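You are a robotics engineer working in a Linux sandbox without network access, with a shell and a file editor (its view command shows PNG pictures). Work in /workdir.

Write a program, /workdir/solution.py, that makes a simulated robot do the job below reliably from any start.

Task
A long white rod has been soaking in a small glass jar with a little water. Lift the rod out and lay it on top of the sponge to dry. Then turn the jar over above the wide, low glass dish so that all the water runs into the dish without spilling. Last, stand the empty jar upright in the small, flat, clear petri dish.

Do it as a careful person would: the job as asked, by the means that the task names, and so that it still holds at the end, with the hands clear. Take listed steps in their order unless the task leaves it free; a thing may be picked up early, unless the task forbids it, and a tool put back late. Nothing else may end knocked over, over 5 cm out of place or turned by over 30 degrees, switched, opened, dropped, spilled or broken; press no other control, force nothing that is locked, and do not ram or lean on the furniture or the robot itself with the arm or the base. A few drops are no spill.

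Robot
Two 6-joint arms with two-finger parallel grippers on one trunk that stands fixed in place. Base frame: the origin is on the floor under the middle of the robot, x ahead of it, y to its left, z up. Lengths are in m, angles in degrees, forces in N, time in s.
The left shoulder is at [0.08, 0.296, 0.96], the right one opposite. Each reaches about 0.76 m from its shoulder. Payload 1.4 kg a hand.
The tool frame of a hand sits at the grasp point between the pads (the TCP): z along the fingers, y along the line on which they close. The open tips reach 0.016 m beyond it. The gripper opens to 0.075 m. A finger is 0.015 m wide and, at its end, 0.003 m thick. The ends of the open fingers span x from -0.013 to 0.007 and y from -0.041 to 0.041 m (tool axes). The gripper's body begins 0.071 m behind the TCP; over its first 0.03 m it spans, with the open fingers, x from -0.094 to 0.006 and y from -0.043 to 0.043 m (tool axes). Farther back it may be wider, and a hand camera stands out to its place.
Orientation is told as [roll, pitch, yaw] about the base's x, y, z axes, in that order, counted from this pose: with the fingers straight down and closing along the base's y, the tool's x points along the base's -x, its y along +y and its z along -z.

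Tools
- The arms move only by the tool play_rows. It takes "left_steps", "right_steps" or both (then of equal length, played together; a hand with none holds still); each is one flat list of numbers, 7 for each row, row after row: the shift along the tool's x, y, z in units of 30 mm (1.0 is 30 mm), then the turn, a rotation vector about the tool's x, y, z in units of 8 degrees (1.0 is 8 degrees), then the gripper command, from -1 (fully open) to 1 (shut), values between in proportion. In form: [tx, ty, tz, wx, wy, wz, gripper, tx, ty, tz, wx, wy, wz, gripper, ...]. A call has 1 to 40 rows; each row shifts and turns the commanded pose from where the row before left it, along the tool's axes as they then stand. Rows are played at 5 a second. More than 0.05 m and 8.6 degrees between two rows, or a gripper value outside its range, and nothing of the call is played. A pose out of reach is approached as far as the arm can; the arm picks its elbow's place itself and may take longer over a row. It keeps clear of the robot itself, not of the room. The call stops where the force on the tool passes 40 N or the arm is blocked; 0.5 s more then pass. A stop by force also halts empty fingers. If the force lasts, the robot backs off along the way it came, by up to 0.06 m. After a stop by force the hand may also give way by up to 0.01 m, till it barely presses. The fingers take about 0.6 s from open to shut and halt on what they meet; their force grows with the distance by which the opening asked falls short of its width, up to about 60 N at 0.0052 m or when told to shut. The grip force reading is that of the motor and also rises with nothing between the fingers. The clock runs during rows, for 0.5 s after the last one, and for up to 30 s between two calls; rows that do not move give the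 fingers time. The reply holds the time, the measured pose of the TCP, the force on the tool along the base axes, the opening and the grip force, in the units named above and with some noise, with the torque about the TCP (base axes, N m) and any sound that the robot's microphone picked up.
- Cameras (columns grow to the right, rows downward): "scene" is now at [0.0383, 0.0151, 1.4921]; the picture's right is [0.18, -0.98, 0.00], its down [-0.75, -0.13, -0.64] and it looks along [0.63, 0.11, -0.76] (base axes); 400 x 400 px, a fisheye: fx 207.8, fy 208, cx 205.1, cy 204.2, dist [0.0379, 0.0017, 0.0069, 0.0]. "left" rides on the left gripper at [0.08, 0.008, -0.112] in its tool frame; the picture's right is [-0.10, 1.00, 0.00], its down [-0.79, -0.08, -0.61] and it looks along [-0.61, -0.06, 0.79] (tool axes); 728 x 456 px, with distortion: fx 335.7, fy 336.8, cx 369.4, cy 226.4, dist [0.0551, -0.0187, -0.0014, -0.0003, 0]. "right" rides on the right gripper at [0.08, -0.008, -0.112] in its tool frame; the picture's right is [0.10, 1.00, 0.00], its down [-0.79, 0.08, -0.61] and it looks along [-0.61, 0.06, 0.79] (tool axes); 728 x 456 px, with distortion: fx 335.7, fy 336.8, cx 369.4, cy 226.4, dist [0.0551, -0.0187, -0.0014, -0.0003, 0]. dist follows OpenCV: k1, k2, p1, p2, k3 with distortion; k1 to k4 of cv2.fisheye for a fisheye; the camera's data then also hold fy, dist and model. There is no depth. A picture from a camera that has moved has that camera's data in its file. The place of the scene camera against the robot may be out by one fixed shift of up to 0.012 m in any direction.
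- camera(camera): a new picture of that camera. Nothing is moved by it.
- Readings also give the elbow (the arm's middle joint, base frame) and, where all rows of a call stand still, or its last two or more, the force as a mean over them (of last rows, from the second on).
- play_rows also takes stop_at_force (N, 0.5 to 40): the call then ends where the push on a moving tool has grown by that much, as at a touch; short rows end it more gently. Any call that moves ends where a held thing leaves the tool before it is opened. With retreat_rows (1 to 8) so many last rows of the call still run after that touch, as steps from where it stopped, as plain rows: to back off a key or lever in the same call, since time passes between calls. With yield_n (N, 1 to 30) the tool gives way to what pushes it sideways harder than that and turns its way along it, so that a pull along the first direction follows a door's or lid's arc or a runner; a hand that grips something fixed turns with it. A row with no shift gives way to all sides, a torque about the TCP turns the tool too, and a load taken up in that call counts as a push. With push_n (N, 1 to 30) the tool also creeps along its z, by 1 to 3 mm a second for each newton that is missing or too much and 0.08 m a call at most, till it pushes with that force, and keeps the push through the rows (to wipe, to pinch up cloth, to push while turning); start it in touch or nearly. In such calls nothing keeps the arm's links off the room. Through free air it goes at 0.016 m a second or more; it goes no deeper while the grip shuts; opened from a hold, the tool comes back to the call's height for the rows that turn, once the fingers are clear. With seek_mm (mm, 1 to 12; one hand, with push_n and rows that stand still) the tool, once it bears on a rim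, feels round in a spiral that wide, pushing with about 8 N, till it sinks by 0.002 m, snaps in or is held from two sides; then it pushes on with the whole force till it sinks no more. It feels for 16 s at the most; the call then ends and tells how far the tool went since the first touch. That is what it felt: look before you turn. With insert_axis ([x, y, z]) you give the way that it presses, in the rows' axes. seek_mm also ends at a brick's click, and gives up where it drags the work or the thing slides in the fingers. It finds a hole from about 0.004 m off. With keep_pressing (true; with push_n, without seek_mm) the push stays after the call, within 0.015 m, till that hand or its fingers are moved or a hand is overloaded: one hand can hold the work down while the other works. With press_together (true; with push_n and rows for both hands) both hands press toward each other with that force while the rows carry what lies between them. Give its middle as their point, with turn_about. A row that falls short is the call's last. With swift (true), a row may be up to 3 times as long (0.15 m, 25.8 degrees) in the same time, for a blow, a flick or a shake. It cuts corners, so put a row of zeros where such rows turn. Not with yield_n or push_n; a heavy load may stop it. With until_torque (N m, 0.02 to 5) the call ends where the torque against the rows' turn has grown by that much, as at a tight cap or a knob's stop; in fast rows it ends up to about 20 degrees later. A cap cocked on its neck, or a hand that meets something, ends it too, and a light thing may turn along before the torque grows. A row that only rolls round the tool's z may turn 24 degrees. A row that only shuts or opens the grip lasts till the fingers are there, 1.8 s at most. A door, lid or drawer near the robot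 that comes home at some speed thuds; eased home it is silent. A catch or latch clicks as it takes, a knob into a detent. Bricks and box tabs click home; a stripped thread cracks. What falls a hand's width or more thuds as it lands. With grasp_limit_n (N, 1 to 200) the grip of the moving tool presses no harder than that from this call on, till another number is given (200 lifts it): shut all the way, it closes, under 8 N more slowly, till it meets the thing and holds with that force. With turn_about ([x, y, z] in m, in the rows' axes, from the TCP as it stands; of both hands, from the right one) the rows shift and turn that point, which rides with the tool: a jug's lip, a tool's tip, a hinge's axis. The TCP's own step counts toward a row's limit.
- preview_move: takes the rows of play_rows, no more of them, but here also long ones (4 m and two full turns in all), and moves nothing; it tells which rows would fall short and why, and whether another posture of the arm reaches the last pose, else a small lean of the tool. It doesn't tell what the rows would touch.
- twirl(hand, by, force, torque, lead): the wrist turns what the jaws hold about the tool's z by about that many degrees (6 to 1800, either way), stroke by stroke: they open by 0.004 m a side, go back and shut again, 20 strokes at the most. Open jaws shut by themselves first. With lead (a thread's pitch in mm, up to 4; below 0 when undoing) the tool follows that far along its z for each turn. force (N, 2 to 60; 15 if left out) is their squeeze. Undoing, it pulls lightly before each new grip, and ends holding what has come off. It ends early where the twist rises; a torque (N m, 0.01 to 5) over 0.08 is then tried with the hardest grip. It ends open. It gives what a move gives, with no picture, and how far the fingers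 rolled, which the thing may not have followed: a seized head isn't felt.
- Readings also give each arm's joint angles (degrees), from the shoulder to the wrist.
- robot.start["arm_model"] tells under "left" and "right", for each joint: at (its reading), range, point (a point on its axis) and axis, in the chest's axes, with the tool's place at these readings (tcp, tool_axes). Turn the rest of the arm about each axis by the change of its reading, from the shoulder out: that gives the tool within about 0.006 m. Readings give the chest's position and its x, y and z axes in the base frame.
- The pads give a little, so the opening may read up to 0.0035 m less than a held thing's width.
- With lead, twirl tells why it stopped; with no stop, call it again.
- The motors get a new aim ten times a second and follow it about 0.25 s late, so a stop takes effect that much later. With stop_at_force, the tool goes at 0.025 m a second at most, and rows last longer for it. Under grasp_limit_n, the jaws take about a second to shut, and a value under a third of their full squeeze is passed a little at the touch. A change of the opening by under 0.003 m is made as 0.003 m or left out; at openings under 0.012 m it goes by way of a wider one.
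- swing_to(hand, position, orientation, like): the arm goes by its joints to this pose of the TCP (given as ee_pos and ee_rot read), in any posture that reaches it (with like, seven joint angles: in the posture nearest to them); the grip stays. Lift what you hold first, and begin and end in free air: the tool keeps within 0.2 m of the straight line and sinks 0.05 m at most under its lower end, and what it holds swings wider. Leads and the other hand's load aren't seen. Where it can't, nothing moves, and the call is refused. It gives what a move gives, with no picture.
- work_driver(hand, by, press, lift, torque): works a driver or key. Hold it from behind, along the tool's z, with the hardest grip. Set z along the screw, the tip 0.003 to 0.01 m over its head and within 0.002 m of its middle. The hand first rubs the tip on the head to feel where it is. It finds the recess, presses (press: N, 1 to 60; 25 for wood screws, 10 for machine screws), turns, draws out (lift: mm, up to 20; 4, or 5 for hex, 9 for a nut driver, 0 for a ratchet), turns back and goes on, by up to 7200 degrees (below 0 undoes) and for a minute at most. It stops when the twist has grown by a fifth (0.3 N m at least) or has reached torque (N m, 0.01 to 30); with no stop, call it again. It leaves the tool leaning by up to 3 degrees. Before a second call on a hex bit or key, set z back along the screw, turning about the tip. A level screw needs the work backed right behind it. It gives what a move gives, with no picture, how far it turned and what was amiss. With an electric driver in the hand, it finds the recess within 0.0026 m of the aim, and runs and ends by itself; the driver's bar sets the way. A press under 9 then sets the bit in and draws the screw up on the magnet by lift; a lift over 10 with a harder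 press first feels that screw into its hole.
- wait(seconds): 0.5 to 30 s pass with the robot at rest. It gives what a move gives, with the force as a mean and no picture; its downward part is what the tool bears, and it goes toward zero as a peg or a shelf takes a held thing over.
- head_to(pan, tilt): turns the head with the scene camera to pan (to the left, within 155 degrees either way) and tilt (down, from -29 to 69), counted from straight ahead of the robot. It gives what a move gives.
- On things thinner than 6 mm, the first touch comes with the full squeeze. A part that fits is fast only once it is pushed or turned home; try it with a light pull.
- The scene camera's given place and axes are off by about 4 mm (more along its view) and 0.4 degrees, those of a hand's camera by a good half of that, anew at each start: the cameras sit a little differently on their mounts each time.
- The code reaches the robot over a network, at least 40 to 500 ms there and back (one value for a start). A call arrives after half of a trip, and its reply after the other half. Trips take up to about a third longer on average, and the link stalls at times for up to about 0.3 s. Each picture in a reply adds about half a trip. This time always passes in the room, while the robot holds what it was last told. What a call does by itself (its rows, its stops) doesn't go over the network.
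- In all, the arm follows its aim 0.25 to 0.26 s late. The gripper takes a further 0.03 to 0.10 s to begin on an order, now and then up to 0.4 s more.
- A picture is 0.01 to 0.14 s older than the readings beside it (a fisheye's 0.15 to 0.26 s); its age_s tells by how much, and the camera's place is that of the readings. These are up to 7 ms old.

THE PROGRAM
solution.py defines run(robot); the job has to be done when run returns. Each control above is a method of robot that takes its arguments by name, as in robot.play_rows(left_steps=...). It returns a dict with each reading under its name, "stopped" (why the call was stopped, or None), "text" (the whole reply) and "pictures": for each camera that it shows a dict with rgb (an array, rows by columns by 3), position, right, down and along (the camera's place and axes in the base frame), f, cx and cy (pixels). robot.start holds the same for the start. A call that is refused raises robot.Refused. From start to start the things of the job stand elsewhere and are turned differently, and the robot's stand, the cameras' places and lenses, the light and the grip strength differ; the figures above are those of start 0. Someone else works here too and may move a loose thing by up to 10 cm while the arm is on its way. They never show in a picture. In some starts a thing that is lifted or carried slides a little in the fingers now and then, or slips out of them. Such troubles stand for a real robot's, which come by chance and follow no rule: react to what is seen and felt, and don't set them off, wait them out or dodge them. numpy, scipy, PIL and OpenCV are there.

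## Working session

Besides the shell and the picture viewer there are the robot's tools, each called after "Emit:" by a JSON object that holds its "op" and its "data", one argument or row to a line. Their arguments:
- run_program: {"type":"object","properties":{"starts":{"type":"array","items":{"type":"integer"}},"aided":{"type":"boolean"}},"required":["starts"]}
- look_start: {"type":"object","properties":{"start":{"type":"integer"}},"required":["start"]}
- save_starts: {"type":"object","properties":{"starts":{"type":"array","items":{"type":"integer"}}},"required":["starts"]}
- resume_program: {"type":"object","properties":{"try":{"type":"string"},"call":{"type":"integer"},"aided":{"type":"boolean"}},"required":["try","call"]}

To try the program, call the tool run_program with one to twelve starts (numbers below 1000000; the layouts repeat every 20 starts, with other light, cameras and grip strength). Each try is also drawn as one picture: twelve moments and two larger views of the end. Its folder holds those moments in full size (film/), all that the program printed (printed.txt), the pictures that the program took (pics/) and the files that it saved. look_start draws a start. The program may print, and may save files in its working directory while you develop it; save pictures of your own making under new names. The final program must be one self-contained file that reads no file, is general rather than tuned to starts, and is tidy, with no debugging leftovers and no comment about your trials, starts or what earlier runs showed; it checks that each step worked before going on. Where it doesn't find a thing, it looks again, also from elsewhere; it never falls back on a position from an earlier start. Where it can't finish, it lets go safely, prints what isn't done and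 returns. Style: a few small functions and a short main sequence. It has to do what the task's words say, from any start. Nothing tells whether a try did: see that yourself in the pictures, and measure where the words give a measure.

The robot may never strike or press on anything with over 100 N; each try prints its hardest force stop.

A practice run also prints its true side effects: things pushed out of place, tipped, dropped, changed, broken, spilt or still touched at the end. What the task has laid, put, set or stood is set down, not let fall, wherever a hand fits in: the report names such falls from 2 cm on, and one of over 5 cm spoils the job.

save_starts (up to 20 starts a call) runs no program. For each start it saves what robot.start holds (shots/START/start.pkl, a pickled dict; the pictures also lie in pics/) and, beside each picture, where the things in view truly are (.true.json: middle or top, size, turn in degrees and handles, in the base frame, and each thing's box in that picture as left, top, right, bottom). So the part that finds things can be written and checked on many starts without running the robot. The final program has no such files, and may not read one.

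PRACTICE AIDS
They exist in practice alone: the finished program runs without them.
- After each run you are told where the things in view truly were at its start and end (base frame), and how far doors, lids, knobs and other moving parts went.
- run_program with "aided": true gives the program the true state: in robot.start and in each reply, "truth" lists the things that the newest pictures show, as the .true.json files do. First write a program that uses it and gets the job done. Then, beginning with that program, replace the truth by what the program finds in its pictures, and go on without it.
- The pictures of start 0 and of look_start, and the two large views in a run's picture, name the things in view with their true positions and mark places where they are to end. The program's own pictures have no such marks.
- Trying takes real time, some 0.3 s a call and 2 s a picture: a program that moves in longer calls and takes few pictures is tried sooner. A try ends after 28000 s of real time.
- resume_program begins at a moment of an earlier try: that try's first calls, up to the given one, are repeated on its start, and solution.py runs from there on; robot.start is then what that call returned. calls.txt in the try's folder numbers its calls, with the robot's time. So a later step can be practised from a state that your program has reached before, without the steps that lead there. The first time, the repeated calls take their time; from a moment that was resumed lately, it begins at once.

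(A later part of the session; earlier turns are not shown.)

```bash
cd /workdir/dev; cat p1_geo.py p2_vis.py
```

```text
"""Lay the rod on the sponge, empty the jar into the wide dish, stand the jar in the petri dish.

The arm's readings are some degrees off, so every picture is matched against the known
shapes of the things; a Kalman filter learns their places and the arm's error together.
Lengths are in m; angles are in radians unless a name or a docstring says degrees.
"""
import itertools
from collections import namedtuple
from functools import partial

import cv2
import numpy as np
from scipy.ndimage import map_coordinates
from scipy.optimize import least_squares
from scipy.spatial.transform import Rotation

DEG = np.pi / 180
UP = np.array([0.0, 0.0, 1.0])

TABLE = 0.88
JAR_R, JAR_H, JAR_FLOOR, WALL, WATER_DEPTH = 0.033, 0.110, 0.008, 0.003, 0.019
DISH_R, DISH_H, DISH_FLOOR = 0.100, 0.085, 0.004
PETRI_R, PETRI_H, PETRI_FLOOR = 0.044, 0.014, 0.004
SPONGE_HALF, SPONGE_H, SCOURER = np.array([0.046, 0.031]), 0.032, 0.007
ROD_R, ROD_HALF, ROD_LEAN = 0.004, 0.100, 26 * DEG
FULL_JAR, EMPTY_JAR = 2.3, 1.9  # weights in N

ARM_BASE = {"left": np.array([0.06, 0.3, 0.96]), "right": np.array([0.06, -0.3, 0.96])}
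SHOULDER, UPPER_ARM, FOREARM, FOREARM_BEND, WRIST = 0.02, 0.264, 0.2522, 13.76 * DEG, 0.074
WRIST_TO_TCP = np.array([0.044, 0.0, 0.1663])
JOINT_LOW = np.array([-140, -85, 28, -83, -83, -117]) * DEG  # the arm gives way if told to straighten its elbow
JOINT_HIGH = np.array([140, 115, 170, 83, 83, 117]) * DEG
STIFFNESS = np.array([80.0, 75.0, 75.0, 9.5, 9.5, 9.5])
FRICTION = np.array([0.1, 0.7, 0.45, 0.55, 0.25, 0.2]) * DEG
JOINT_ERROR = np.array([0, 0.8, -0.2, 1.5, 0, 0]) * DEG  # true less read angle, until pictures tell better
JOINT_DOUBT = np.array([0.6, 0.6, 0.6, 2.7, 1.8, 2.4]) * DEG
OPEN, PADS_GIVE = 0.075, 0.0035
FINGERS_DOWN = np.diag([-1.0, 1.0, -1.0])


class Trouble(Exception):
    """A step didn't work."""


class Impasse(Trouble):
    """A step can't be done by this arm or with this hold."""


def need(condition, complaint, kind=Trouble):
    if not condition:
        raise kind(complaint)


# ---------------------------------------------------------------- geometry
# A pose is the place and the axes of the TCP; a hold is such a pose in a held thing's own frame.

def vec(*parts):
    """Stack broadcastable components along a new last axis."""
    return np.stack(np.broadcast_arrays(*parts), -1)


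def unit(v):
    return v / (np.linalg.norm(v, axis=-1, keepdims=True) + 1e-12)


def level(azimuth):
    return vec(np.cos(azimuth), np.sin(azimuth), 0.0)


def bearing(v):
    return np.arctan2(v[..., 1], v[..., 0])


def at(xy, height=0.0):
    """The point at that height above a place on the table."""
    return vec(xy[..., 0], xy[..., 1], TABLE + height)


def turn(rotvec):
    return Rotation.from_rotvec(rotvec).as_matrix()


def facing(azimuth, pitch, roll=0.0):
    """Tool axes with the fingers toward azimuth, pitched down from level, then rolled."""
    return Rotation.from_euler("ZYZ", vec(azimuth, pitch + np.pi / 2, roll)).as_matrix()


def placed(point, frame, hold):
    """The pose for a hold on a thing that is at that point with those axes."""
    return point + frame @ hold[0], frame @ hold[1]


def raised(pose, height):
    return pose[0] + height * UP, pose[1]


def backed(pose, distance):
    return pose[0] - distance * pose[1][:, 2], pose[1]


def nudged(pose, errors):
    """The pose shifted by the first three errors and turned by the last three."""
    return pose[0] + errors[..., :3], turn(errors[..., 3:]) @ pose[1]


def line(start, end, count=4):
    """Poses along the straight way from one pose to another."""
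    twist = Rotation.from_matrix(end[1] @ start[1].T).as_rotvec()
    return [(start[0] + t * (end[0] - start[0]), turn(t * twist) @ start[1]) for t in np.linspace(0, 1, count + 1)[1:]]


def arm_points(side, q):
    """Shoulder, elbow, wrist hinge and wrist centre for joint angles q."""
    out = level(q[..., 0])
    fore = q[..., 1] + q[..., 2] - np.pi / 2
    points = [ARM_BASE[side] + SHOULDER * out]
    for length, pitch in ((UPPER_ARM, q[..., 1] - np.pi / 2), (FOREARM, fore - FOREARM_BEND),
                          (WRIST, fore + q[..., 3])):
        points.append(points[-1] + length * (np.cos(pitch)[..., None] * out - np.sin(pitch)[..., None] * UP))
    return points


def tool_pose(side, q):
    """Place and axes of the TCP for joint angles q."""
    axes = facing(q[..., 0], q[..., 1:4].sum(-1) - np.pi / 2)
    axes = axes @ Rotation.from_euler("XZ", vec(-q[..., 4], q[..., 5])).as_matrix()
    return arm_points(side, q)[-1] + axes @ WRIST_TO_TCP, axes


def joints(side, pos, axes):
    """Joint angles for a pose of the TCP; the arm is stretched where the pose is too far."""
    wrist = pos - axes @ WRIST_TO_TCP - ARM_BASE[side]
    azimuth, fingers = bearing(wrist), axes[:, 2]
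    out, across = level(azimuth), level(azimuth + np.pi / 2)
    pitch = np.arctan2(-fingers[2], fingers @ out)
    ahead, above = wrist @ out - SHOULDER - WRIST * np.cos(pitch), wrist[2] + WRIST * np.sin(pitch)
    span = np.hypot(ahead, above)
    inner = [np.arccos(np.clip((a * a + span * span - b * b) / (2 * a * span), -1, 1))
             for a, b in ((UPPER_ARM, FOREARM), (FOREARM, UPPER_ARM))]
    shoulder = np.pi / 2 - np.arctan2(above, ahead) - inner[0]
    elbow = inner[0] + inner[1] + FOREARM_BEND
    unrolled = facing(azimuth, pitch)[:, 0]
    roll = np.arctan2(axes[:, 0] @ np.cross(fingers, unrolled), axes[:, 0] @ unrolled)
    return np.array([azimuth, shoulder, elbow, pitch + np.pi / 2 - shoulder - elbow,
                     np.arcsin(np.clip(fingers @ across, -1, 1)), roll])


def within_limits(q):
    """Joint angles that the arm can take steadily; it falls short of too far a pose without sinking."""
    lack = np.maximum(JOINT_LOW[2] + 3 * DEG - q[..., 2:3], 0)
    return np.clip(q + lack * [0, -0.5, 1, -0.5, 0, 0], JOINT_LOW, JOINT_HIGH)


# ---------------------------------------------------------------- outlines
# An outline function maps many guesses of a thing's place (one a row) and the eye to curves.
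# Each curve runs so that its darker side, or the rod, is on its left, and names its kind of edge.

SHADE, GREEN, TINT, LINE, FAT_LINE, EITHER, WHITE = range(7)


def arc(centre, radius, start, end, count):
    angles = np.linspace(start, end, count, axis=-1)
    return centre[:, None] + radius * level(angles)


def stroke(start, end, count):
    return np.linspace(start, end, count, axis=1)


def flanks(foot, eye, radius, low, high):
    """Both sides of an upright cylinder between two heights."""
    near = bearing(eye - foot)
    half = np.arccos(radius / np.maximum(np.linalg.norm((eye - foot)[:, :2], axis=1), 1.01 * radius))
    right, left = foot + radius * level(near + half), foot + radius * level(near - half)
    return [(stroke(right + low * UP, right + high * UP, 15), SHADE),
            (stroke(left + high * UP, left + low * UP, 15), SHADE)]


def glass_outline(foot, eye, radius, height, floor, kind):
    """Both sides of an upright glass, the front of its floor and both halves of its rim."""
    top, near = foot + height * UP, bearing(eye - foot)
    return flanks(foot, eye, radius, 0.012, 0.96 * height) + [
        (arc(foot + floor * UP, radius - WALL, near - 1.1, near + 1.1, 13), kind),
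        (arc(top, radius - 0.001, near + 2.0, near + 2 * np.pi - 2.0, 11), kind),
        (arc(top, radius - WALL, near + 1.0, near - 1.0, 13), kind)]


def jar_outline(place, eye):
    return glass_outline(at(place, place[:, 2]), eye, JAR_R, JAR_H, JAR_FLOOR, SHADE)


def held_jar_outline(height, state, eye):
    """The jar below fingers that held it at that height; its state is how far it slid and how deep its water is.
    From so near, its wall and its floor have two edges each."""
    slide, depth = state[:, :1], state[:, 1:]
    foot, grip = at(np.zeros(2), -abs(slide[:, 0])), height + abs(slide)
    near, span = bearing(eye - foot), (np.maximum(grip - 0.062, 0.012), grip - 0.004)
    arcs = [(0, -1.1, 1.1), (JAR_FLOOR, -1.1, 1.1), (JAR_FLOOR + depth, 2.0, 2 * np.pi - 2.0)]
    return (flanks(foot, eye, JAR_R, *span) + flanks(foot, eye, JAR_R - WALL, *span)
            + [(arc(foot + z * UP, JAR_R - WALL, near + start, near + end, 18), SHADE) for z, start, end in arcs])


def dish_outline(place, eye):
    return glass_outline(at(place), eye, DISH_R, DISH_H, DISH_FLOOR, TINT)


def petri_outline(place, eye):
    start = np.zeros(len(place))
    return [(arc(at(place, PETRI_H), PETRI_R - 0.0008, start, start + 2 * np.pi, 49), LINE)]


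def sponge_outline(place, eye):
    """The green layer: its upper edge on the far sides, its lower edge on the near ones."""
    curves = []
    for quarter in range(4):
        out, along = (level(place[:, 2] + k * np.pi / 2) for k in (quarter, quarter + 1))
        middle = at(place, SPONGE_H) + SPONGE_HALF[quarter % 2] * out
        middle[:, 2] -= SCOURER * (((eye - middle) * out).sum(-1) > 0)
        half = (SPONGE_HALF[1 - quarter % 2] - 0.008) * along
        curves.append((stroke(middle - half, middle + half, 11), GREEN))
    return curves


def rod_axis(name, place):
    """The rod's middle and its direction (upward, if it leans) from its entry in the World."""
    if name == "rod on table":
        return at(place, ROD_R), level(place[..., 2])
    if name == "rod on sponge":
        return at(place[..., :2] + place[..., 2:4], SPONGE_H + ROD_R), level(place[..., 4])
    out, lean = level(place[..., 2]), place[..., 3:]
    along = np.sin(lean) * out + np.cos(lean) * UP
    on_rim = at(place, JAR_H) + (JAR_R - WALL - ROD_R / np.cos(lean)) * out
    return on_rim + (ROD_HALF - (JAR_H - JAR_FLOOR - 0.002) / np.cos(lean)) * along, along


def rod_outline(name, place, eye):
    """The rod's flanks and free ends. In the jar its end tells a lean toward the eye from one away;
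    on the table its ends tell it from other long edges."""
    middle, along = rod_axis(name, place)
    flank, half = ROD_R * unit(np.cross(along, eye - middle)), ROD_HALF * along
    ends, weight, shown = {"rod in jar": ([1], 8, 0.5), "rod on sponge": ([1, -1], 4, 0.96),
                           "rod on table": ([1, -1], 10, 0.96)}[name]
    start, end = middle - shown * half, middle + 0.96 * half
    return [(stroke(start + flank, end + flank, 18), EITHER), (stroke(end - flank, start - flank, 18), EITHER)] + [
        (stroke(middle + k * (half + flank / 2), middle + k * (half - flank / 2), weight), EITHER) for k in ends]


# ---------------------------------------------------------------- pictures

class View:
    """A picture, prepared for matching outlines against it.

    carrier maps rows of six errors to the true poses of the head or the hand that took it."""

    def __init__(self, name, picture, carrier):
        self.name, self.lens, self.carrier, self.eye = name, picture, carrier, np.array(picture["position"])
        self.axes = np.array([picture["right"], picture["down"], picture["along"]]).T
        pos, axes = carrier(np.zeros(6))
        self.mount = (self.eye - pos) @ axes, axes.T @ self.axes
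        rgb = cv2.GaussianBlur(picture["rgb"].astype(np.float32), (0, 0), 0.8) + 10
        rgb /= np.percentile(rgb, 90, axis=(0, 1)).astype(np.float32)
        shade, square = np.log(rgb.mean(2)), np.ones((3, 3), np.uint8)
        solid = np.uint8((shade < -1.0) | (rgb.min(2) < 0.75 * rgb.max(2)))
        clear, white = (np.where(spread(solid, square), np.nan, 1.0) for spread in (cv2.dilate, cv2.erode))
        fine, blue = (layer - cv2.GaussianBlur(layer, (0, 0), 6) for layer in (shade, np.log(rgb[..., 2])))
        self.layers = {SHADE: clear * fine / 0.016, TINT: clear * blue / 0.012,
                       GREEN: -np.clip(np.log(rgb[..., 1] / rgb[..., 0]), -0.1, 0.25) / 0.1,
                       LINE: clear * shade / 0.015, FAT_LINE: clear * cv2.erode(shade, square, iterations=3) / 0.03,
                       EITHER: shade / 0.05, WHITE: white * shade / 0.05}

    def pixels(self, points):
        """Pixels of points given in the camera's own axes."""
        x, y, z = np.moveaxis(points, -1, 0)
        k = self.lens["dist"]
        if self.lens["model"] == "fisheye":
            r = np.hypot(x, y) + 1e-9
            angle = np.arctan2(r, z)
            scale = angle * np.polyval([k[3], k[2], k[1], k[0], 1], angle ** 2) / r
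            u, v = x * scale, y * scale
        else:
            x, y = x / np.maximum(z, 1e-3), y / np.maximum(z, 1e-3)
            r2 = np.minimum(x * x + y * y, 2.5)
            scale = np.polyval([k[4], k[1], k[0], 1], r2) + 2 * (k[2] * y + k[3] * x) * (r2 < 2.5)
            u, v = x * scale + k[3] * r2, y * scale + k[2] * r2
        return vec(self.lens["f"] * u + self.lens["cx"], self.lens["fy"] * v + self.lens["cy"])

    def hide(self, centres, radii):
        """Leave out what lies behind these balls."""
        points = (centres - self.eye) @ self.axes
        for (u, v), radius in zip(self.pixels(points), self.lens["f"] * radii / np.linalg.norm(points, axis=1)):
            for layer in self.layers.values():
                cv2.circle(layer, (int(u), int(v)), int(radius), np.nan, -1)

    def trace(self, outline, guesses):
        """Pixels, normals toward the brighter side and kinds along an outline, for rows of
        guesses that hold the six errors of the camera's carrier and then the thing's place."""
        eye, axes = placed(*self.carrier(guesses[:, :6]), self.mount)
        spots, normals, kinds = [], [], []
        for points, kind in outline(guesses[:, 6:], eye):
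            uv = self.pixels((points - eye[:, None]) @ axes)
            step = np.gradient(uv, axis=1)
            spots.append(uv)
            normals.append(unit(vec(-step[..., 1], step[..., 0])))
            kinds += [kind] * uv.shape[1]
        return np.concatenate(spots, 1), np.concatenate(normals, 1), np.array(kinds)

    def contrast(self, spots, normals, kinds, reach):
        """How strongly the picture shows the expected edge at each spot; nan outside it."""
        out = np.empty(spots.shape[:-1])
        for kind in set(kinds):
            def sample(layer, shift):
                uv = spots[:, kinds == kind] + shift * normals[:, kinds == kind]
                return map_coordinates(self.layers[layer], [uv[..., 1], uv[..., 0]], order=1, cval=np.nan)
            if kind == LINE:
                layer, step = (FAT_LINE, 2.5 * reach) if reach > 2 else (LINE, reach)
                edge = np.minimum(sample(layer, step), sample(layer, -step)) - sample(layer, 0)
            elif kind == EITHER:
                edge = abs(sample(EITHER, reach) - sample(WHITE, -reach))
            else:
                edge = sample(kind, reach) - sample(kind, -reach)
            out[:, kinds == kind] = edge
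        return out

    def share(self, outline, guess):
        """How much of an outline lies in the picture."""
        spots = self.trace(outline, guess[None])[0][0]
        return ((spots > 0) & (spots < self.lens["rgb"].shape[1::-1])).all(1).mean()

    def match(self, outline, guesses, reach, shown):
        """From -1 to 1: how well the picture bears out each guess, of which that share must be in view."""
        scores = []
        for part in np.array_split(guesses, len(guesses) // 2000 + 1):
            spots, normals, kinds = self.trace(outline, part)
            across = self.contrast(spots, normals, kinds, reach)
            along = np.nan_to_num(self.contrast(spots, normals[..., ::-1] * [-1, 1], kinds, reach))
            fit = across * abs(across) / (across ** 2 + np.where(kinds == LINE, 0, 4) * along ** 2 + 0.5)
            scores.append(np.nansum(fit, 1) / np.maximum(np.isfinite(fit).sum(1), shown * len(kinds)))
        return np.concatenate(scores)


def search(view, outline, mean, cov, spread=0.0, count=2000, shown=0.85):
    """The best of many random guesses, bred over some rounds, and how well it matches."""
    random = np.random.default_rng(0)
    spread = np.r_[np.zeros(6), spread + 0 * mean[6:]]
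    weight = np.linalg.inv(cov + np.diag(spread ** 2))
    guesses = random.multivariate_normal(mean, cov, count) + random.uniform(-1, 1, (count, len(mean))) * spread
    jitter = 0.3 * cov + np.diag(spread ** 2) * 8 / count ** (2 / max(np.count_nonzero(spread), 2))
    for keep, reach in ((60, 3.0), (20, 2.5), (8, 2.0), (4, 1.5), (1, 1.5)):
        surprise = np.einsum("ij,jk,ik->i", guesses - mean, weight, guesses - mean)
        scores = view.match(outline, guesses, reach, shown) - 0.003 * surprise
        kept = guesses[np.argsort(-scores)[:keep]]
        offspring = np.repeat(kept, 1500 // keep, 0)
        guesses = np.vstack([kept, offspring + random.multivariate_normal(0 * mean, jitter, len(offspring))])
        jitter = jitter * 0.4
    return kept[0], scores.max()


def refine(view, outline, guess, mean, cov):
    """Fit an outline to the nearest edges, held by a prior; the fit and its covariance."""
    root = np.linalg.cholesky(cov)
    z = np.linalg.solve(root, guess - mean)
    for window in (4.0, 3.0, 2.0):
        spots, normals, kinds = view.trace(outline, (mean + root @ z)[None])
        shifts = np.arange(-window, window + 0.1, 0.25)
        band = spots + shifts[:, None, None] * normals
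        contrast = np.nan_to_num(view.contrast(band, np.broadcast_to(normals, band.shape), kinds, 1.2))
        peak = (contrast * np.exp(-0.5 * (shifts[:, None] / window) ** 2)).argmax(0)
        edges = spots[0] + shifts[peak, None] * normals[0]
        trust = np.tanh(np.maximum(contrast.max(0), 0) / 2) * (abs(shifts[peak]) < window)

        def misfit(z):
            gaps = ((view.trace(outline, (mean + root @ z)[None])[0][0] - edges) * normals[0]).sum(-1)
            return np.r_[trust * gaps / (1 + (gaps / window * 3) ** 2) ** 0.35, z]
        fit = least_squares(misfit, z, diff_step=1e-4, max_nfev=8)
        z = fit.x
    return mean + root @ z, root @ np.linalg.inv(fit.jac.T @ fit.jac) @ root.T
```

```bash
cd /workdir/dev; cat p3_world.py p4_arm.py; sed -n 135,190p p5_job.py
```

```text
# ---------------------------------------------------------------- what is known

SLOTS = {"scene": range(0, 6), "left": range(6, 12), "right": range(12, 18),
         "sponge": [18, 19, 20], "rod on sponge": [18, 19, 21, 22, 23],  # x, y, then azimuth or offset and azimuth
         "jar": [24, 25, 26], "rod in jar": [24, 25, 27, 28],  # x, y, then height or azimuth and lean
         "dish": [29, 30], "petri dish": [31, 32], "rod on table": [33, 34, 35]}
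ROD_PLACES = ("rod in jar", "rod on sponge", "rod on table")
# A match is enough if there is no better one round about; a convincing one counts by itself.
# spread is how far to search round the believed place, doubt how well such a search tells the place.
Thing = namedtuple("Thing", "outline enough convincing spread doubt")
THINGS = {"sponge": Thing(sponge_outline, 0.45, 0.52, [0.12, 0.12, 1.6], [0.02, 0.02, 0.2]),
          "dish": Thing(dish_outline, 0.5, 0.6, [0.12, 0.12], [0.02, 0.02]),
          "jar": Thing(jar_outline, 0.33, 0.5, [0.12, 0.12, 0], [0.02, 0.02, 0]),
          "petri dish": Thing(petri_outline, 0.25, 0.32, [0.12, 0.12], [0.02, 0.02])}
THINGS.update({name: Thing(partial(rod_outline, name), *rest) for name, *rest in [
    ("rod in jar", 0.45, 0.63, [0, 0, 3.2, 0], [0, 0, 0.3, 0.02]),
    ("rod on sponge", 0.55, 0.66, [0, 0, 0.03, 0.03, 1.6], [0, 0, 0.01, 0.01, 0.1]),
    ("rod on table", 0.6, 0.72, [0.12, 0.12, 1.6], [0.02, 0.02, 0.2])]})
WORKPLACE, WORKPLACE_HALF = np.array([0.6, 0.0]), np.array([0.25, 0.42])


class World:
    """Kalman filter over the errors of the head and the arms, and the places of the things."""

    def __init__(self):
        self.mean, self.cov = np.zeros(36), np.eye(36) * 1e-6
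        self.set("scene", 0, np.diag([0.008] * 3 + [0.4 * DEG] * 3) ** 2)
        for side in ARM_BASE:
            self.set(side, JOINT_ERROR, np.diag(JOINT_DOUBT) ** 2)
        self["rod in jar"] = 0, 0, 0, ROD_LEAN
        self.known, self.jar_is_full, self.early_landings = set(), True, 0

    def __getitem__(self, name):
        return self.mean[SLOTS[name]]

    def __setitem__(self, name, value):
        self.mean[SLOTS[name]] = value

    def set(self, name, value, cov):
        """Start afresh on those parts of an entry for which cov gives a spread."""
        fresh = np.diag(cov) > 0
        slots = np.array(SLOTS[name])[fresh]
        self.mean[slots] = np.broadcast_to(value, fresh.shape)[fresh]
        self.cov[slots], self.cov[:, slots] = 0, 0
        self.cov[np.ix_(slots, slots)] = cov[np.ix_(fresh, fresh)]

    def put(self, name, place, doubt=1.0):
        """Take a thing to be about there."""
        self.set(name, place, np.diag(doubt * np.array(THINGS[name].doubt)) ** 2)
        self.known.add(name)

    def loosen(self, name, sigma):
        self.cov[SLOTS[name], SLOTS[name]] += np.square(sigma)

    def is_near(self, name, place, doubt=0.5):
        return name in self.known and (abs(self[name] - place) < doubt * np.maximum(THINGS[name].doubt, 0.02)).all()

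    def belief(self, view, name):
        slots = [*SLOTS[view.name], *SLOTS[name]]
        return slots, self.mean[slots], self.cov[np.ix_(slots, slots)]

    def learn(self, view, name, guess):
        slots, mean, cov = self.belief(view, name)
        fit, fit_cov = refine(view, THINGS[name].outline, guess, mean, cov)
        gain = self.cov[:, slots] @ np.linalg.inv(cov)
        self.mean += gain @ (fit - mean)
        self.cov += gain @ (fit_cov - cov) @ gain.T

    def is_in_view(self, view, name):
        return view.share(THINGS[name].outline, self.belief(view, name)[1]) > 0.35

    def locate(self, view, name, roam=False, shown=0.7):
        """Whether a picture shows a thing where it was believed to be. With roam it is also sought round
        that place, or all over if it has none. The head's coarse pictures only count for things that moved."""
        thing, coarse = THINGS[name], view.name == "scene"
        _, mean, cov = self.belief(view, name)
        guess, score = search(view, thing.outline, mean, cov, shown=shown) if name in self.known else (mean, -1)
        if roam:
            spread, count = thing.spread, 10000
            if name not in self.known and name not in ROD_PLACES:
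                mean[6:8], spread, count = WORKPLACE, [*WORKPLACE_HALF, *spread[2:]], 40000
            elsewhere, better = search(view, thing.outline, mean, cov, spread, count)
            if better > max(score + 0.06, thing.convincing):
                agrees = self.is_near(name, elsewhere[6:], 1.25 if coarse else 0.5)
                if not (coarse and agrees):
                    self.put(name, elsewhere[6:])
                    self.learn(view, name, elsewhere)
                    self.loosen(name, 0.3 * coarse * np.array(thing.doubt))
                return agrees
        is_there = score >= (thing.enough if roam else thing.convincing)
        if is_there and not coarse:
            self.learn(view, name, guess)
        return is_there

    def posts(self, *but):
        """The known things, but for these, and the table as upright cylinders (x, y, radius, height)."""
        sizes = {"jar": (JAR_R, JAR_H), "dish": (DISH_R + 0.005, DISH_H), "petri dish": (PETRI_R, PETRI_H),
                 "sponge": (0.052, SPONGE_H)}
        posts = [(0, 0, 9, 0)]
        for name in self.known.difference(but):
            if name in ROD_PLACES:
                posts += rod_posts(*rod_axis(name, self[name]))
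            else:
                posts.append((*self[name][:2], *sizes[name]))
        return posts


def rod_posts(middle, along):
    points = middle + np.outer(np.linspace(-0.95, 0.95, 11), ROD_HALF * along)
    return [(x, y, 0.01, z - TABLE + ROD_R) for x, y, z in points]


# ---------------------------------------------------------------- the arm

NOTHING = np.zeros((0, 4))


def hand_balls(gap):
    """Balls (x, y, z, radius) in tool axes that cover the gripper and its camera."""
    balls = [(-0.044, 0, -0.125, 0.036), (-0.044, 0, -0.166, 0.038), (0.09, 0, -0.125, 0.02), (0.04, 0, -0.125, 0.012)]
    for side in (-1, 1):
        y = gap / 2
        balls += [(-0.002, side * (y + 0.002), 0.006, 0.01), (-0.008, side * (y + 0.004), -0.022, 0.017),
                  (-0.002, side * (y + 0.008), -0.056, 0.017), (-0.04, side * (y + 0.008), -0.06, 0.017),
                  (-0.015, side * 0.025, -0.087, 0.025), (-0.072, side * 0.025, -0.087, 0.025)]
    return np.array(balls)


def cargo_balls(name, hold):
    """Balls in tool axes that outline the rod or the jar in that hold."""
    if name == "rod":
        points, radius = vec(np.linspace(-ROD_HALF, ROD_HALF, 11), 0.0, 0.0), ROD_R
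    else:
        ring = JAR_R * level(np.arange(12) * np.pi / 6)
        points, radius = np.vstack([ring, ring + JAR_H * UP]), 0.0
    return np.c_[(points - hold[0]) @ hold[1], [radius] * len(points)]


def clearance(centres, radii, posts):
    """For each row of balls, their least gap to any of the upright cylinders."""
    posts = np.array(posts)
    aside = np.linalg.norm(centres[..., None, :2] - posts[:, :2], axis=-1) - posts[:, 2]
    above = centres[..., None, 2] - TABLE - posts[:, 3]
    gaps = np.hypot(np.maximum(aside, 0), np.maximum(above, 0)) + np.minimum(np.maximum(aside, above), 0)
    return (gaps.min(-1) - radii).min(-1)


def sag(side, q):
    """How far each joint gives way under one newton of load."""
    pos = tool_pose(side, q)[0]
    levers = [((pos - point) * level(q[..., 0])).sum(-1) for point in arm_points(side, q)[:3]]
    return vec(0, *levers, 0, 0) / STIFFNESS


class Arm:
    """Moves one arm to true poses, allowing for its error and for its soft joints."""

    def __init__(self, robot, world, side):
        self.robot, self.world, self.side = robot, world, side
        self.note(robot.start)
        self.aim = self.goal = self.home = self.last_viewed = self.q
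        self.trim, self.load, self.opening = np.zeros(6), 0.0, OPEN
        self.holding = self.hold = self.first_gap = self.way_back = self.other = None

    def note(self, reply):
        axes = Rotation.from_euler("xyz", reply[self.side + "_ee_rot"], degrees=True).as_matrix() @ FINGERS_DOWN
        self.q = joints(self.side, np.array(reply[self.side + "_ee_pos"]), axes)
        self.gap = reply[self.side + "_finger_gap"]

    def zeroing(self, errors):
        """The shift by which the tool's place is read right in the home posture, whatever the joints' errors."""
        return tool_pose(self.side, self.home)[0] - tool_pose(self.side, self.home + errors)[0]

    def pose(self, q, errors=None):
        """Where the tool truly is when the joints read q."""
        errors = self.world[self.side] if errors is None else errors
        pos, axes = tool_pose(self.side, q + errors)
        return pos + self.zeroing(errors), axes

    def readings(self, poses):
        """What the joints read when the tool truly is at these poses."""
        errors = self.world[self.side]
        shift = self.zeroing(errors)
        return np.array([joints(self.side, pos - shift, axes) for pos, axes in poses]) - errors

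    def height_over(self, pose):
        return self.pose(self.q)[0][2] - pose[0][2]

    def toward(self, point):
        return bearing(point[:2] - ARM_BASE[self.side][:2])

    def reaches(self, *poses, margin=2 * DEG):
        """Whether the joints stay that far from their ends in these poses."""
        q = self.readings(poses)
        q = np.vstack([q, q + self.world[self.side] * [0, 0, 0, 1, 1, 1]])
        return min((q - JOINT_LOW).min(), (JOINT_HIGH - q).min()) > margin

    def cargo(self):
        """Balls for what is held; the jar may slide down until the fingers are at its rim."""
        if self.holding == "jar":
            return np.vstack([cargo_balls("jar", raised(self.hold, slide)) for slide in (0, JAR_H - self.hold[0][2])])
        return cargo_balls("rod", self.hold) if self.holding else NOTHING

    def balls(self, readings, gap, cargo):
        """Centres, for each row of readings, and radii of balls that cover forearm, hand and cargo."""
        (pos, axes), (_, elbow, hinge, _) = self.pose(readings), arm_points(self.side, readings)
        hand = np.vstack([hand_balls(gap), cargo])
        centres = pos[:, None] + hand[:, :3] @ axes.transpose(0, 2, 1)
        return np.concatenate([centres, stroke(hinge, elbow, 6)], 1), np.r_[hand[:, 3], [0.045] * 6]

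    def room(self, poses, posts, gap, cargo=NOTHING):
        return clearance(*self.balls(self.readings(poses), gap, cargo), posts).min()

    def play(self, path, load=None):
        """Follow a path of joint readings, one a row, while the load changes to a new value."""
        loads = np.linspace(self.load, self.load if load is None else load, len(path))
        path, loads = np.vstack([path] + [path[-1]] * 4), np.r_[loads, [loads[-1]] * 4]
        lead = np.clip(2 * (path - np.vstack([self.q, self.q, path[:-2]])), -FRICTION, FRICTION)
        aims = path + lead + self.trim - loads[:, None] * sag(self.side, path)
        aims = np.clip(aims, JOINT_LOW - 2 * DEG, JOINT_HIGH + DEG)
        pos, axes = tool_pose(self.side, np.vstack([self.aim, aims]))
        shifts = np.einsum("nji,nj->ni", axes[:-1], np.diff(pos, axis=0)) / 0.03
        turns = Rotation.from_matrix(axes[:-1].transpose(0, 2, 1) @ axes[1:]).as_rotvec(degrees=True) / 8
        rows = np.c_[shifts, turns, [1 - 2 * self.opening / OPEN] * len(path)]
        for part in np.array_split(np.arange(len(rows)), -(-len(rows) // 40)):
            reply = self.robot.play_rows(**{self.side + "_steps": rows[part].ravel().tolist()})
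            self.note(reply)
            self.aim, self.goal, self.load = aims[part[-1]], path[part[-1]], loads[part[-1]]
            self.mind(reply["stopped"] or ("out of reach" if "out of reach" in reply["text"] else ""), len(part))

    def mind(self, stop, last_row):
        """React to a call that was stopped, or in which the held thing was lost."""
        if self.holding and self.gap < {"rod": ROD_R / 2, "jar": 1.75 * JAR_R}[self.holding]:
            if self.holding == "jar":
                self.world.put("jar", [*self.pose(self.q)[0][:2], 0])
            stop, self.holding, self.load = "the %s slipped out" % self.holding, None, 0.0
        if self.load and "blocked" in stop and "row %d " % last_row in stop:
            self.renew_aim()  # at full stretch the sag under a load is taken for a block
        elif stop:
            self.goal, self.trim = within_limits(self.q), np.zeros(6)
            self.aim = self.goal - self.load * sag(self.side, self.goal)
            self.renew_aim()
            raise Trouble("the %s arm stopped: %s" % (self.side, stop))

    def renew_aim(self):
        """After a stop the commanded pose isn't known; set it anew."""
        pos, axes = tool_pose(self.side, self.aim)
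        angles = Rotation.from_matrix(axes @ FINGERS_DOWN).as_euler("xyz", degrees=True)
        self.note(self.robot.swing_to(hand=self.side, position=pos.tolist(), orientation=angles.tolist()))

    def timed(self, knots, speed=0.15, spin=30 * DEG):
        """A path through joint readings that eases in and out."""
        knots = np.vstack([self.goal, within_limits(np.array(knots))])
        fine = np.vstack([np.linspace(a, b, 10, endpoint=False) for a, b in zip(knots, knots[1:])] + [knots[-1]])
        pos, axes = tool_pose(self.side, fine)
        angles = Rotation.from_matrix(axes[:-1].transpose(0, 2, 1) @ axes[1:]).magnitude()
        lengths = np.linalg.norm(np.diff(pos, axis=0), axis=1)
        times = np.r_[0, np.cumsum(np.maximum(lengths / speed, angles / spin) + 1e-6)]
        steps = np.r_[0.3, 0.7, np.ones(int(times[-1] * 5)), 0.7, 0.3]
        ticks = np.cumsum(steps) / steps.sum() * times[-1]
        return np.array([np.interp(ticks, times, column) for column in fine.T]).T

    def move(self, *poses, load=None, **pace):
        self.play(self.timed(self.readings(poses), **pace), load)

    def travel(self, pose, **pace):
        """Go to a pose, rising as far as it takes to keep clear of the things on the way."""
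        def cost(path):
            gaps = clearance(*self.balls(path, self.gap, self.cargo()), self.world.posts())
            return (np.maximum(0.035 - gaps, 0) ** 2).sum() + 1e-5 * len(path)
        end, rises = self.readings([pose])[0], np.outer([0, 6, 12, 18, 26], [0, -DEG, 0, DEG, 0, 0])
        self.play(min((self.timed([self.goal + a, end + b, end], **pace) for a in rises for b in rises), key=cost))

    def settle(self, within=0.0015):
        """Correct the aim until the tool is where it was last sent."""
        for _ in range(4):
            pos, axes = tool_pose(self.side, np.array([self.goal, self.q]))
            twist = Rotation.from_matrix(axes[0].T @ axes[1]).magnitude()
            if np.linalg.norm((pos[0] - pos[1]) * [1, 1, 0.5]) < within and twist < max(1.2 * DEG, 8 * within):
                break
            self.trim = np.clip(self.trim + 0.5 * (self.goal - self.q), -2 * DEG, 2 * DEG)
            self.play([self.goal])

    def reach(self, pose, within=0.0015, speed=0.05):
        """Go straight to a pose near by and settle there."""
        self.move(*line(self.pose(self.goal), pose), speed=speed)
        self.settle(within)

    def bear(self, load):
        """Take up or give off a load without moving."""
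        if load != self.load:
            self.play([self.goal] * 6, load)

    def open(self, opening=OPEN):
        self.holding = None
        if opening != self.opening:
            self.opening = opening
            self.play([self.goal])

    def grasp(self, name, hold, width):
        self.open(0.0)
        need(-0.006 < self.gap - width < 0.002, "the fingers missed the " + name)
        self.holding, self.hold, self.first_gap = name, hold, self.gap
        self.world.known -= set(ROD_PLACES) if name == "rod" else {name}

    def view(self):
        """A picture of the hand's camera; the arm's error may have changed with its posture."""
        drift = 0.15 * DEG + 0.01 * np.linalg.norm(self.q - self.last_viewed)
        self.world.loosen(self.side, drift * np.array([0.5, 0.6, 0.8, 1, 1, 1]))
        self.last_viewed = self.q
        picture = self.robot.camera(camera=self.side)["pictures"][self.side]
        view = View(self.side, picture, partial(self.pose, self.q))
        if self.holding == "rod":
            (pos, axes), balls = tool_pose(self.side, self.q), self.cargo()
            view.hide(pos + np.linspace(balls[0, :3], balls[-1, :3], 60) @ axes.T, 1.8 * ROD_R)
        return view


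        hold = np.array([offset, 0, 0]) - shy * axes[:, 2], axes
        pose = placed(middle, rod_frame(end * along, spin * DEG), hold)
        if arm.reaches(pose, backed(pose, 0.06)):
            room = arm.room([pose, backed(pose, 0.03)], arm.world.posts(name), 0.026)
            if room > -0.006:
                yield 100 * min(room, 0.01) - abs(arm.readings([pose])[0, 4]) - abs(slant) * DEG, pose, hold


def take_rod(arm):
    name = next(name for name in ROD_PLACES if name in arm.world.known)
    for approach in (arm.travel, arm.reach):
        plan = best(rod_grasps(arm, name))
        need(plan, "the rod can't be reached", Impasse)
        approach(backed(plan[1], 0.06))
        arm.settle(0.003)
        confirm(arm, name)
    _, pose, hold = best(rod_grasps(arm, name)) or plan
    arm.open(0.026)
    arm.reach(pose)
    arm.grasp("rod", hold, 2 * ROD_R)
    way = way_out_of_jar(arm) if name == "rod in jar" else [raised(pose, 0.05)]
    arm.way_back = name, arm.world[name], way[::-1] + [raised(pose, 0.004)]
    arm.move(*way, speed=0.08)


def way_out_of_jar(arm):
    """Poses that lead the rod's lower end straight to the middle of the jar's mouth and above it."""
    (pos, axes), goal = arm.pose(arm.q), at(arm.world["jar"], JAR_H + 0.04)
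    tip = ([ROD_HALF, 0, 0] - arm.hold[0]) @ arm.hold[1]
    ends = [facing(bearing(axes[:, 2]), pitch * DEG) for pitch in range(-45, 46, 5)]
    end = min((end for end in ends if arm.reaches((goal - end @ tip, end))), key=lambda end: end[2] @ tip, default=axes)
    return [(p - a @ tip, a) for p, a in line((pos + axes @ tip, axes), (goal, end))]


def put_rod_back(arm):
    """Return the rod by the way it came; the jar may have moved since."""
    name, place, way = arm.way_back
    if name == "rod in jar":
        find(arm, "jar")
    way = [(pos + at(arm.world[name]) - at(place), axes) for pos, axes in way]
    arm.travel(way[0])
    arm.move(*way, speed=0.05)
    release_rod(arm, way[-1])
    arm.world.known.add(name)


def over(pose, point):
    """The pose turned alike whose fingers point at a point from above the jar's height."""
    return point + 0.01 * pose[1][:, 0] + 0.11 * pose[1][:, 2] / pose[1][2, 2], pose[1]


def rod_layings(arm, point):
    """Merit and axes of the ways to lay the rod there; it should leave the hand room at the jar later."""
    world = arm.world
    later = [placed(at(world[name]), turn(arm.toward(world[name]) * UP), jar_hold(32 * DEG, 0.065))
             for name in ("jar", "petri dish")]
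```

```bash
cd /workdir/dev; cat w1.py; echo ----; cat w2.py; echo ----; cat w3.py; echo ----; cat tp7.py; echo ---; cat v.sh; echo ---; cat dbg.py; ls -la /tmp/*.pkl
```

```text
from ds import *
import os
def data():
    if os.path.exists('/tmp/w1.pkl'): return pickle.load(open('/tmp/w1.pkl','rb'))
    out=[]
    for d in sorted(glob.glob('../runs/077_*'))+['../runs/074_start1004','../runs/075_start1001','../runs/076_start1007']:
        last=None
        for r in records(d,True):
            if r['name']=='play_rows': last=r
            if r['name']=='camera' and 'seen_hold' in r['stack']:
                s=r['cam'];e=world(r)[s];pos,axes=carrier(r)(e);h=r['holds'][s][1];c=np.array(last['T']['jar']['centre'])
                r['true']=pos[2]-(c[2]-.055);r['hold']=h;r['tag']=d[8:].replace('_start','.')+'/%d'%r['n'];r['tilt']=r['T']['jar']['tilt'];r['g']=r['gap'][s]
                r.pop('reply');out.append(r)
    pickle.dump(out,open('/tmp/w1.pkl','wb'));return out
if __name__=='__main__':
    D=data();print(len(D))
    for k,g in itertools.groupby(D,lambda r:(r['run'],r['hold'][0][2])):
        g=list(g);print(g[0]['tag'],'h%.0f p%.0f'%(k[1]*1e3,np.degrees(-np.arcsin(g[0]['hold'][1][2,2]))),[round(r['true']*1e3) for r in g],[r['g'] for r in g],[round((r['T']['jar']['centre'][2]-.935)*1e3) for r in g])
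----
from w1 import *
import sys
D=data();ims=[]
for r in [D[i] for i in map(int,sys.argv[1:])]:
    im=np.ascontiguousarray(r['pic']['rgb'][::-1,::-1][76:456,204:524]);cv2.putText(im,'%s %.0f'%(r['tag'][4:],r['true']*1e3),(5,20),0,.6,(255,0,0),2);ims.append(im)
n=5
cv2.imwrite('/tmp/m1.png',np.vstack([np.hstack(ims[i:i+n]) for i in range(0,len(ims),n)])[...,::-1])
----
from w1 import *
import sys,sol
from multiprocessing import Pool
D=data()
class A: pass
def f(r):
    sc=[];fit=[]
    def s(*a,**k): x=search(*a,**k);sc.append(x[1]);return x
    def rf(*a,**k): x=refine(*a,**k);fit.append(x[0]);return x
    sol.search=s;sol.refine=rf
    out=[]
    for h in (0.045,0.065):
        if h>r['true']+.004: out.append(None);continue
        a=A();a.world=A();a.world.jar_is_full=True;a.hold=(h*UP,r['hold'][1]);a.view=lambda:view(r);fit.clear();g=sol.seen_hold(a)
        out.append((round(g[0][2]*1e3),round(float(sc[-1]),2),fit and round(fit[0][7]*1e3)))
    return out
if __name__=='__main__':
    R=Pool(8).map(f,D)
    for k,g in itertools.groupby(zip(D,R),lambda x:(x[0]['run'],x[0]['hold'][0][2])):
        g=list(g)
        for j in (0,1):
            x=[(r,o[j]) for r,o in g if o[j]]
            if x: print(g[0][0]['tag'][4:],'as',(45,65)[j],'true',round(x[0][0]['true']*1e3),'err',[o[0]-round(r['true']*1e3) for r,o in x],'sc',min(o[1] for r,o in x),max(o[1] for r,o in x),'d',x[0][1][2],end=' | ')
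        print()
----
from tp import *
import sol,pickle
sol.check_grip=lambda *a,**k:None
W=float(sys.argv[1])
for s,rod,plans in pickle.load(open('/tmp/plans.pkl','rb')):
    w,a,l=setup(s);w.known.discard('rod in jar');w.put('rod on sponge',rod)
    for arm in(a,l):
        p=plans[arm.side]
        if not p or (arm is l and plans['right'] and s>1): continue
        w.known.discard('jar');arm.holding,arm.hold='jar',p[1];arm.gap=2*JAR_R
        home=placed(at(w['jar']),p[2],p[1]);arm.q=arm.goal=arm.readings([raised(home,.03)])[0];log=[]
        def move(*poses,**k):
            q=arm.timed(arm.readings(poses),**k);arm.q=arm.goal=q[-1];log.append(q)
        arm.move=move
        path=pour_path(arm,arm.hold);b=path[0][0]-.05*level(arm.toward(w['dish']));foot=beside_dish(w,b+W*(home[0]-b)*[1,1,0]);carry(arm,foot,turn(arm.toward(foot)*UP));low=arm.pose(arm.goal);n=len(log)
        arm.move(*line(low,(foot,path[0][1])));arm.move(*path[:3])
        c=cargo_balls('jar',arm.hold);rm=lambda q:clearance(*arm.balls(q,2*JAR_R,c),w.posts()).min()*1e3
        print(s,arm.side[0],'hold',p[1][0][2],'dish',w['dish'].round(2),'short',[int(np.linalg.norm(x[0][:2]-w['dish'])*1e3) for x in path[:4]],'foot',foot[:2].round(3),'h %.0f'%((low[0][2]-home[0][2])*1e3),'far %.0f'%(np.linalg.norm(low[0][:2]-home[0][:2])*1e3),'high %.0f'%(np.linalg.norm(foot-path[0][0])*1e3),'legs',n,'room %.0f %.0f %.0f'%(rm(np.vstack(log[:n])),rm(log[n]),rm(log[n+1])),'sponge',w['sponge'][:2].round(2),'miss %.0f'%(np.linalg.norm(low[0][:2]-foot[:2])*1e3))
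        arm.holding=None;w.known.add('jar')
---
# usage: v.sh run from to [pattern of loc lines to keep]
awk -v a=$2 -v b=$3 '{n=0; for(i=1;i<=3;i++) if($i ~ /^[0-9]+$/){n=$i;break}; if(n>=a && n<=b) print}' /workdir/runs/$1/dbg.txt | awk -v p="${4:-NOTHING}" '!/^  loc/ || $0 ~ p' | sed 's/put_jar_in_petri_dish/PUT/; s/jar_is_in_petri_dish/IS_IN/; s/  */ /g' | cut -c1-140
---


# ======================= practice logging (not part of the final program)
import pickle as _pickle, traceback as _tb, sys as _sys
_run = run
_OUT = open('dbg.txt', 'w')
def _p(*a): print(*a, file=_OUT, flush=True)
_LOG = []
np.set_printoptions(precision=3, suppress=True, linewidth=170)
_NM = {'sponge': 'sponge', 'jar': 'rod jar', 'dish': 'crystallising dish', 'petri dish': 'petri dish', 'rod on table': 'white stirring rod'}
_W = []; _S = []; _A = []; _SC = []
def _stack():
    f = _sys._getframe(2); st = []
    while f and f.f_code.co_name != 'run': st.append(f.f_code.co_name); f = f.f_back
    return st
class _Spy:
    def __init__(s, robot):
        s.r = robot; s.start = robot.start; s.Refused = robot.Refused; s.T = {}; s.n = 0; s.clock = 0; s.note(robot.start); s.last = None
    def note(s, r):
        s.clock = r.get('clock', s.clock)
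        for t in r.get('truth', []):
            old = s.T.get(t['name'])
            if old and (np.abs(np.subtract(old['centre'], t['centre'])).max() > 0.0015 or abs((old.get('tilt') or 0) - (t.get('tilt') or 0)) > 1):
                _p('    ~', s.n, t['name'][-8:], t['centre'], 'tilt', t.get('tilt'))
            elif old: continue
            s.T[t['name']] = t
        for l in r['text'].split('\n'):
            if not l.startswith(('clock', 'left_', 'right_', 'chest', 'head pan', 'right joints allow', 'left joints allow', 'taken', 'stops so far')): _p('    !', s.n, l[:200])
    def __getattr__(s, name):
        def call(**k):
            st = _stack()
            top = [f for f in st[::-1] if f not in ('achieve', 'play', 'move', 'call', 'mind', '_s', 'view', '<listcomp>', 'settle', 'reach', 'open', 'travel', 'scan', 'look', 'gauge_jar', 'seen_hold', 'check_grip', '_g', 'm', 'survey', 'bear', 'grasp', 'renew_aim', 'confirm')]
            if top != s.last: _p('==', s.n + 1, s.clock, '>'.join(top)); s.last = top
            if _FAULT: k = _FAULT(s, name, k, st) or k
            r = getattr(s.r, name)(**k); s.n += 1; s.note(r)
            _LOG.append(dict(n=s.n, name=name, args=k, reply=r, stack=st, mean=_W[0].mean.copy(), cov=_W[0].cov.copy(), known=set(_W[0].known), holds={a.side: (a.holding, a.hold) for a in _A}))
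            return r
        return call
_init = World.__init__
def _i(self): _init(self); _W[:] = [self]
World.__init__ = _i
_ainit = Arm.__init__
def _ai(self, *a): _ainit(self, *a); _A.append(self)
Arm.__init__ = _ai
_search = search
def search(*a, **k):
    r = _search(*a, **k); _SC.append(round(float(r[1]), 2)); return r
_locate = World.locate
def _l(self, view, name, *a, **k):
    _SC.clear(); before = self[name].copy()
    ok = _locate(self, view, name, *a, **k)
    t = _S[0].T.get(_NM.get(name))
    _p('  loc', _S[0].n, view.name, name, 'OK' if ok else '--' if (before == self[name]).all() else 'JUMP', _SC, self[name], ((self[name][:2] - t['centre'][:2]) * 1000).round() if t else '')
    return ok
World.locate = _l
_gauge = seen_hold
def seen_hold(arm, *a):
    _SC.clear(); r = _gauge(arm, *a); pos, axes = arm.pose(arm.q); fr = axes @ r[1].T; c = pos - fr @ r[0] + .055 * fr[:, 2]
    _p('  gauge', _S[0].n, _SC, 'was %.0f' % (arm.hold[0][2] * 1000), 'hold', (r[0] * 1000).round(1), 'pitch %.1f roll %.1f' % (np.degrees(-np.arcsin(r[1][2, 2])), np.degrees(np.arcsin(r[1][2, 1]))), 'jar at', c, 'tilt %.1f' % np.degrees(np.arccos(fr[2, 2])), 'gap', arm.gap)
    return r
_settle = Arm.settle
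def _s(self, within=0.0015):
    n = _S[0].n; _settle(self, within)
    pos = tool_pose(self.side, np.array([self.goal, self.q]))[0]
    _p('  settle', n, _S[0].n - n, 'left', ((pos[1] - pos[0]) * 1000).round(1), 'q', np.degrees(self.q).round())
Arm.settle = _s
_lower = lower
def lower(arm, pose, low):
    n = len(_LOG); z = []; mv = arm.move; frame = turn(arm.toward(pose[0]) * UP)
    def m(*poses, **k):
        mv(*poses, **k); z.append(((arm.pose(arm.q)[0] - poses[-1][0]) @ frame * 1000).round().astype(int).tolist())
    arm.move = m
    try: r = _lower(arm, pose, low)
    finally: del arm.move
    _p('  lower', n, '%.1f' % (r * 1000), z)
    return r
_set_down = set_down
def set_down(arm, pose):
    r = _set_down(arm, pose); _p('  stands', _S[0].n, '%.1f' % (r * 1000)); return r
_tinit = Trouble.__init__
def _t(self, *a): Exception.__init__(self, *a); _p('TROUBLE', _S[0].n, *a); print('trouble at', _S[0].n, *a)
Trouble.__init__ = _t
_FAULT = None
def run(robot):
    spy = _Spy(robot); _S[:] = [spy]
    try: _run(spy)
    except Exception: _tb.print_exc(file=_OUT); print(_tb.format_exc()[-300:])
    _pickle.dump((robot.start, _LOG), open('log.pkl', 'wb'))
    _OUT.flush()
-rw-r--r-- 1 agent agent     42489 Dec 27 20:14 /tmp/e1.pkl
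-rw-r--r-- 1 agent agent     51583 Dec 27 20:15 /tmp/e2.pkl
-rw-r--r-- 1 agent agent     71678 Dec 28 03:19 /tmp/g16_0.pkl
-rw-r--r-- 1 agent agent     71692 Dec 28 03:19 /tmp/g16_1.pkl
-rw-r--r-- 1 agent agent     12900 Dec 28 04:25 /tmp/plans.pkl
-rw-r--r-- 1 agent agent 176318241 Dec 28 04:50 /tmp/w1.pkl
```

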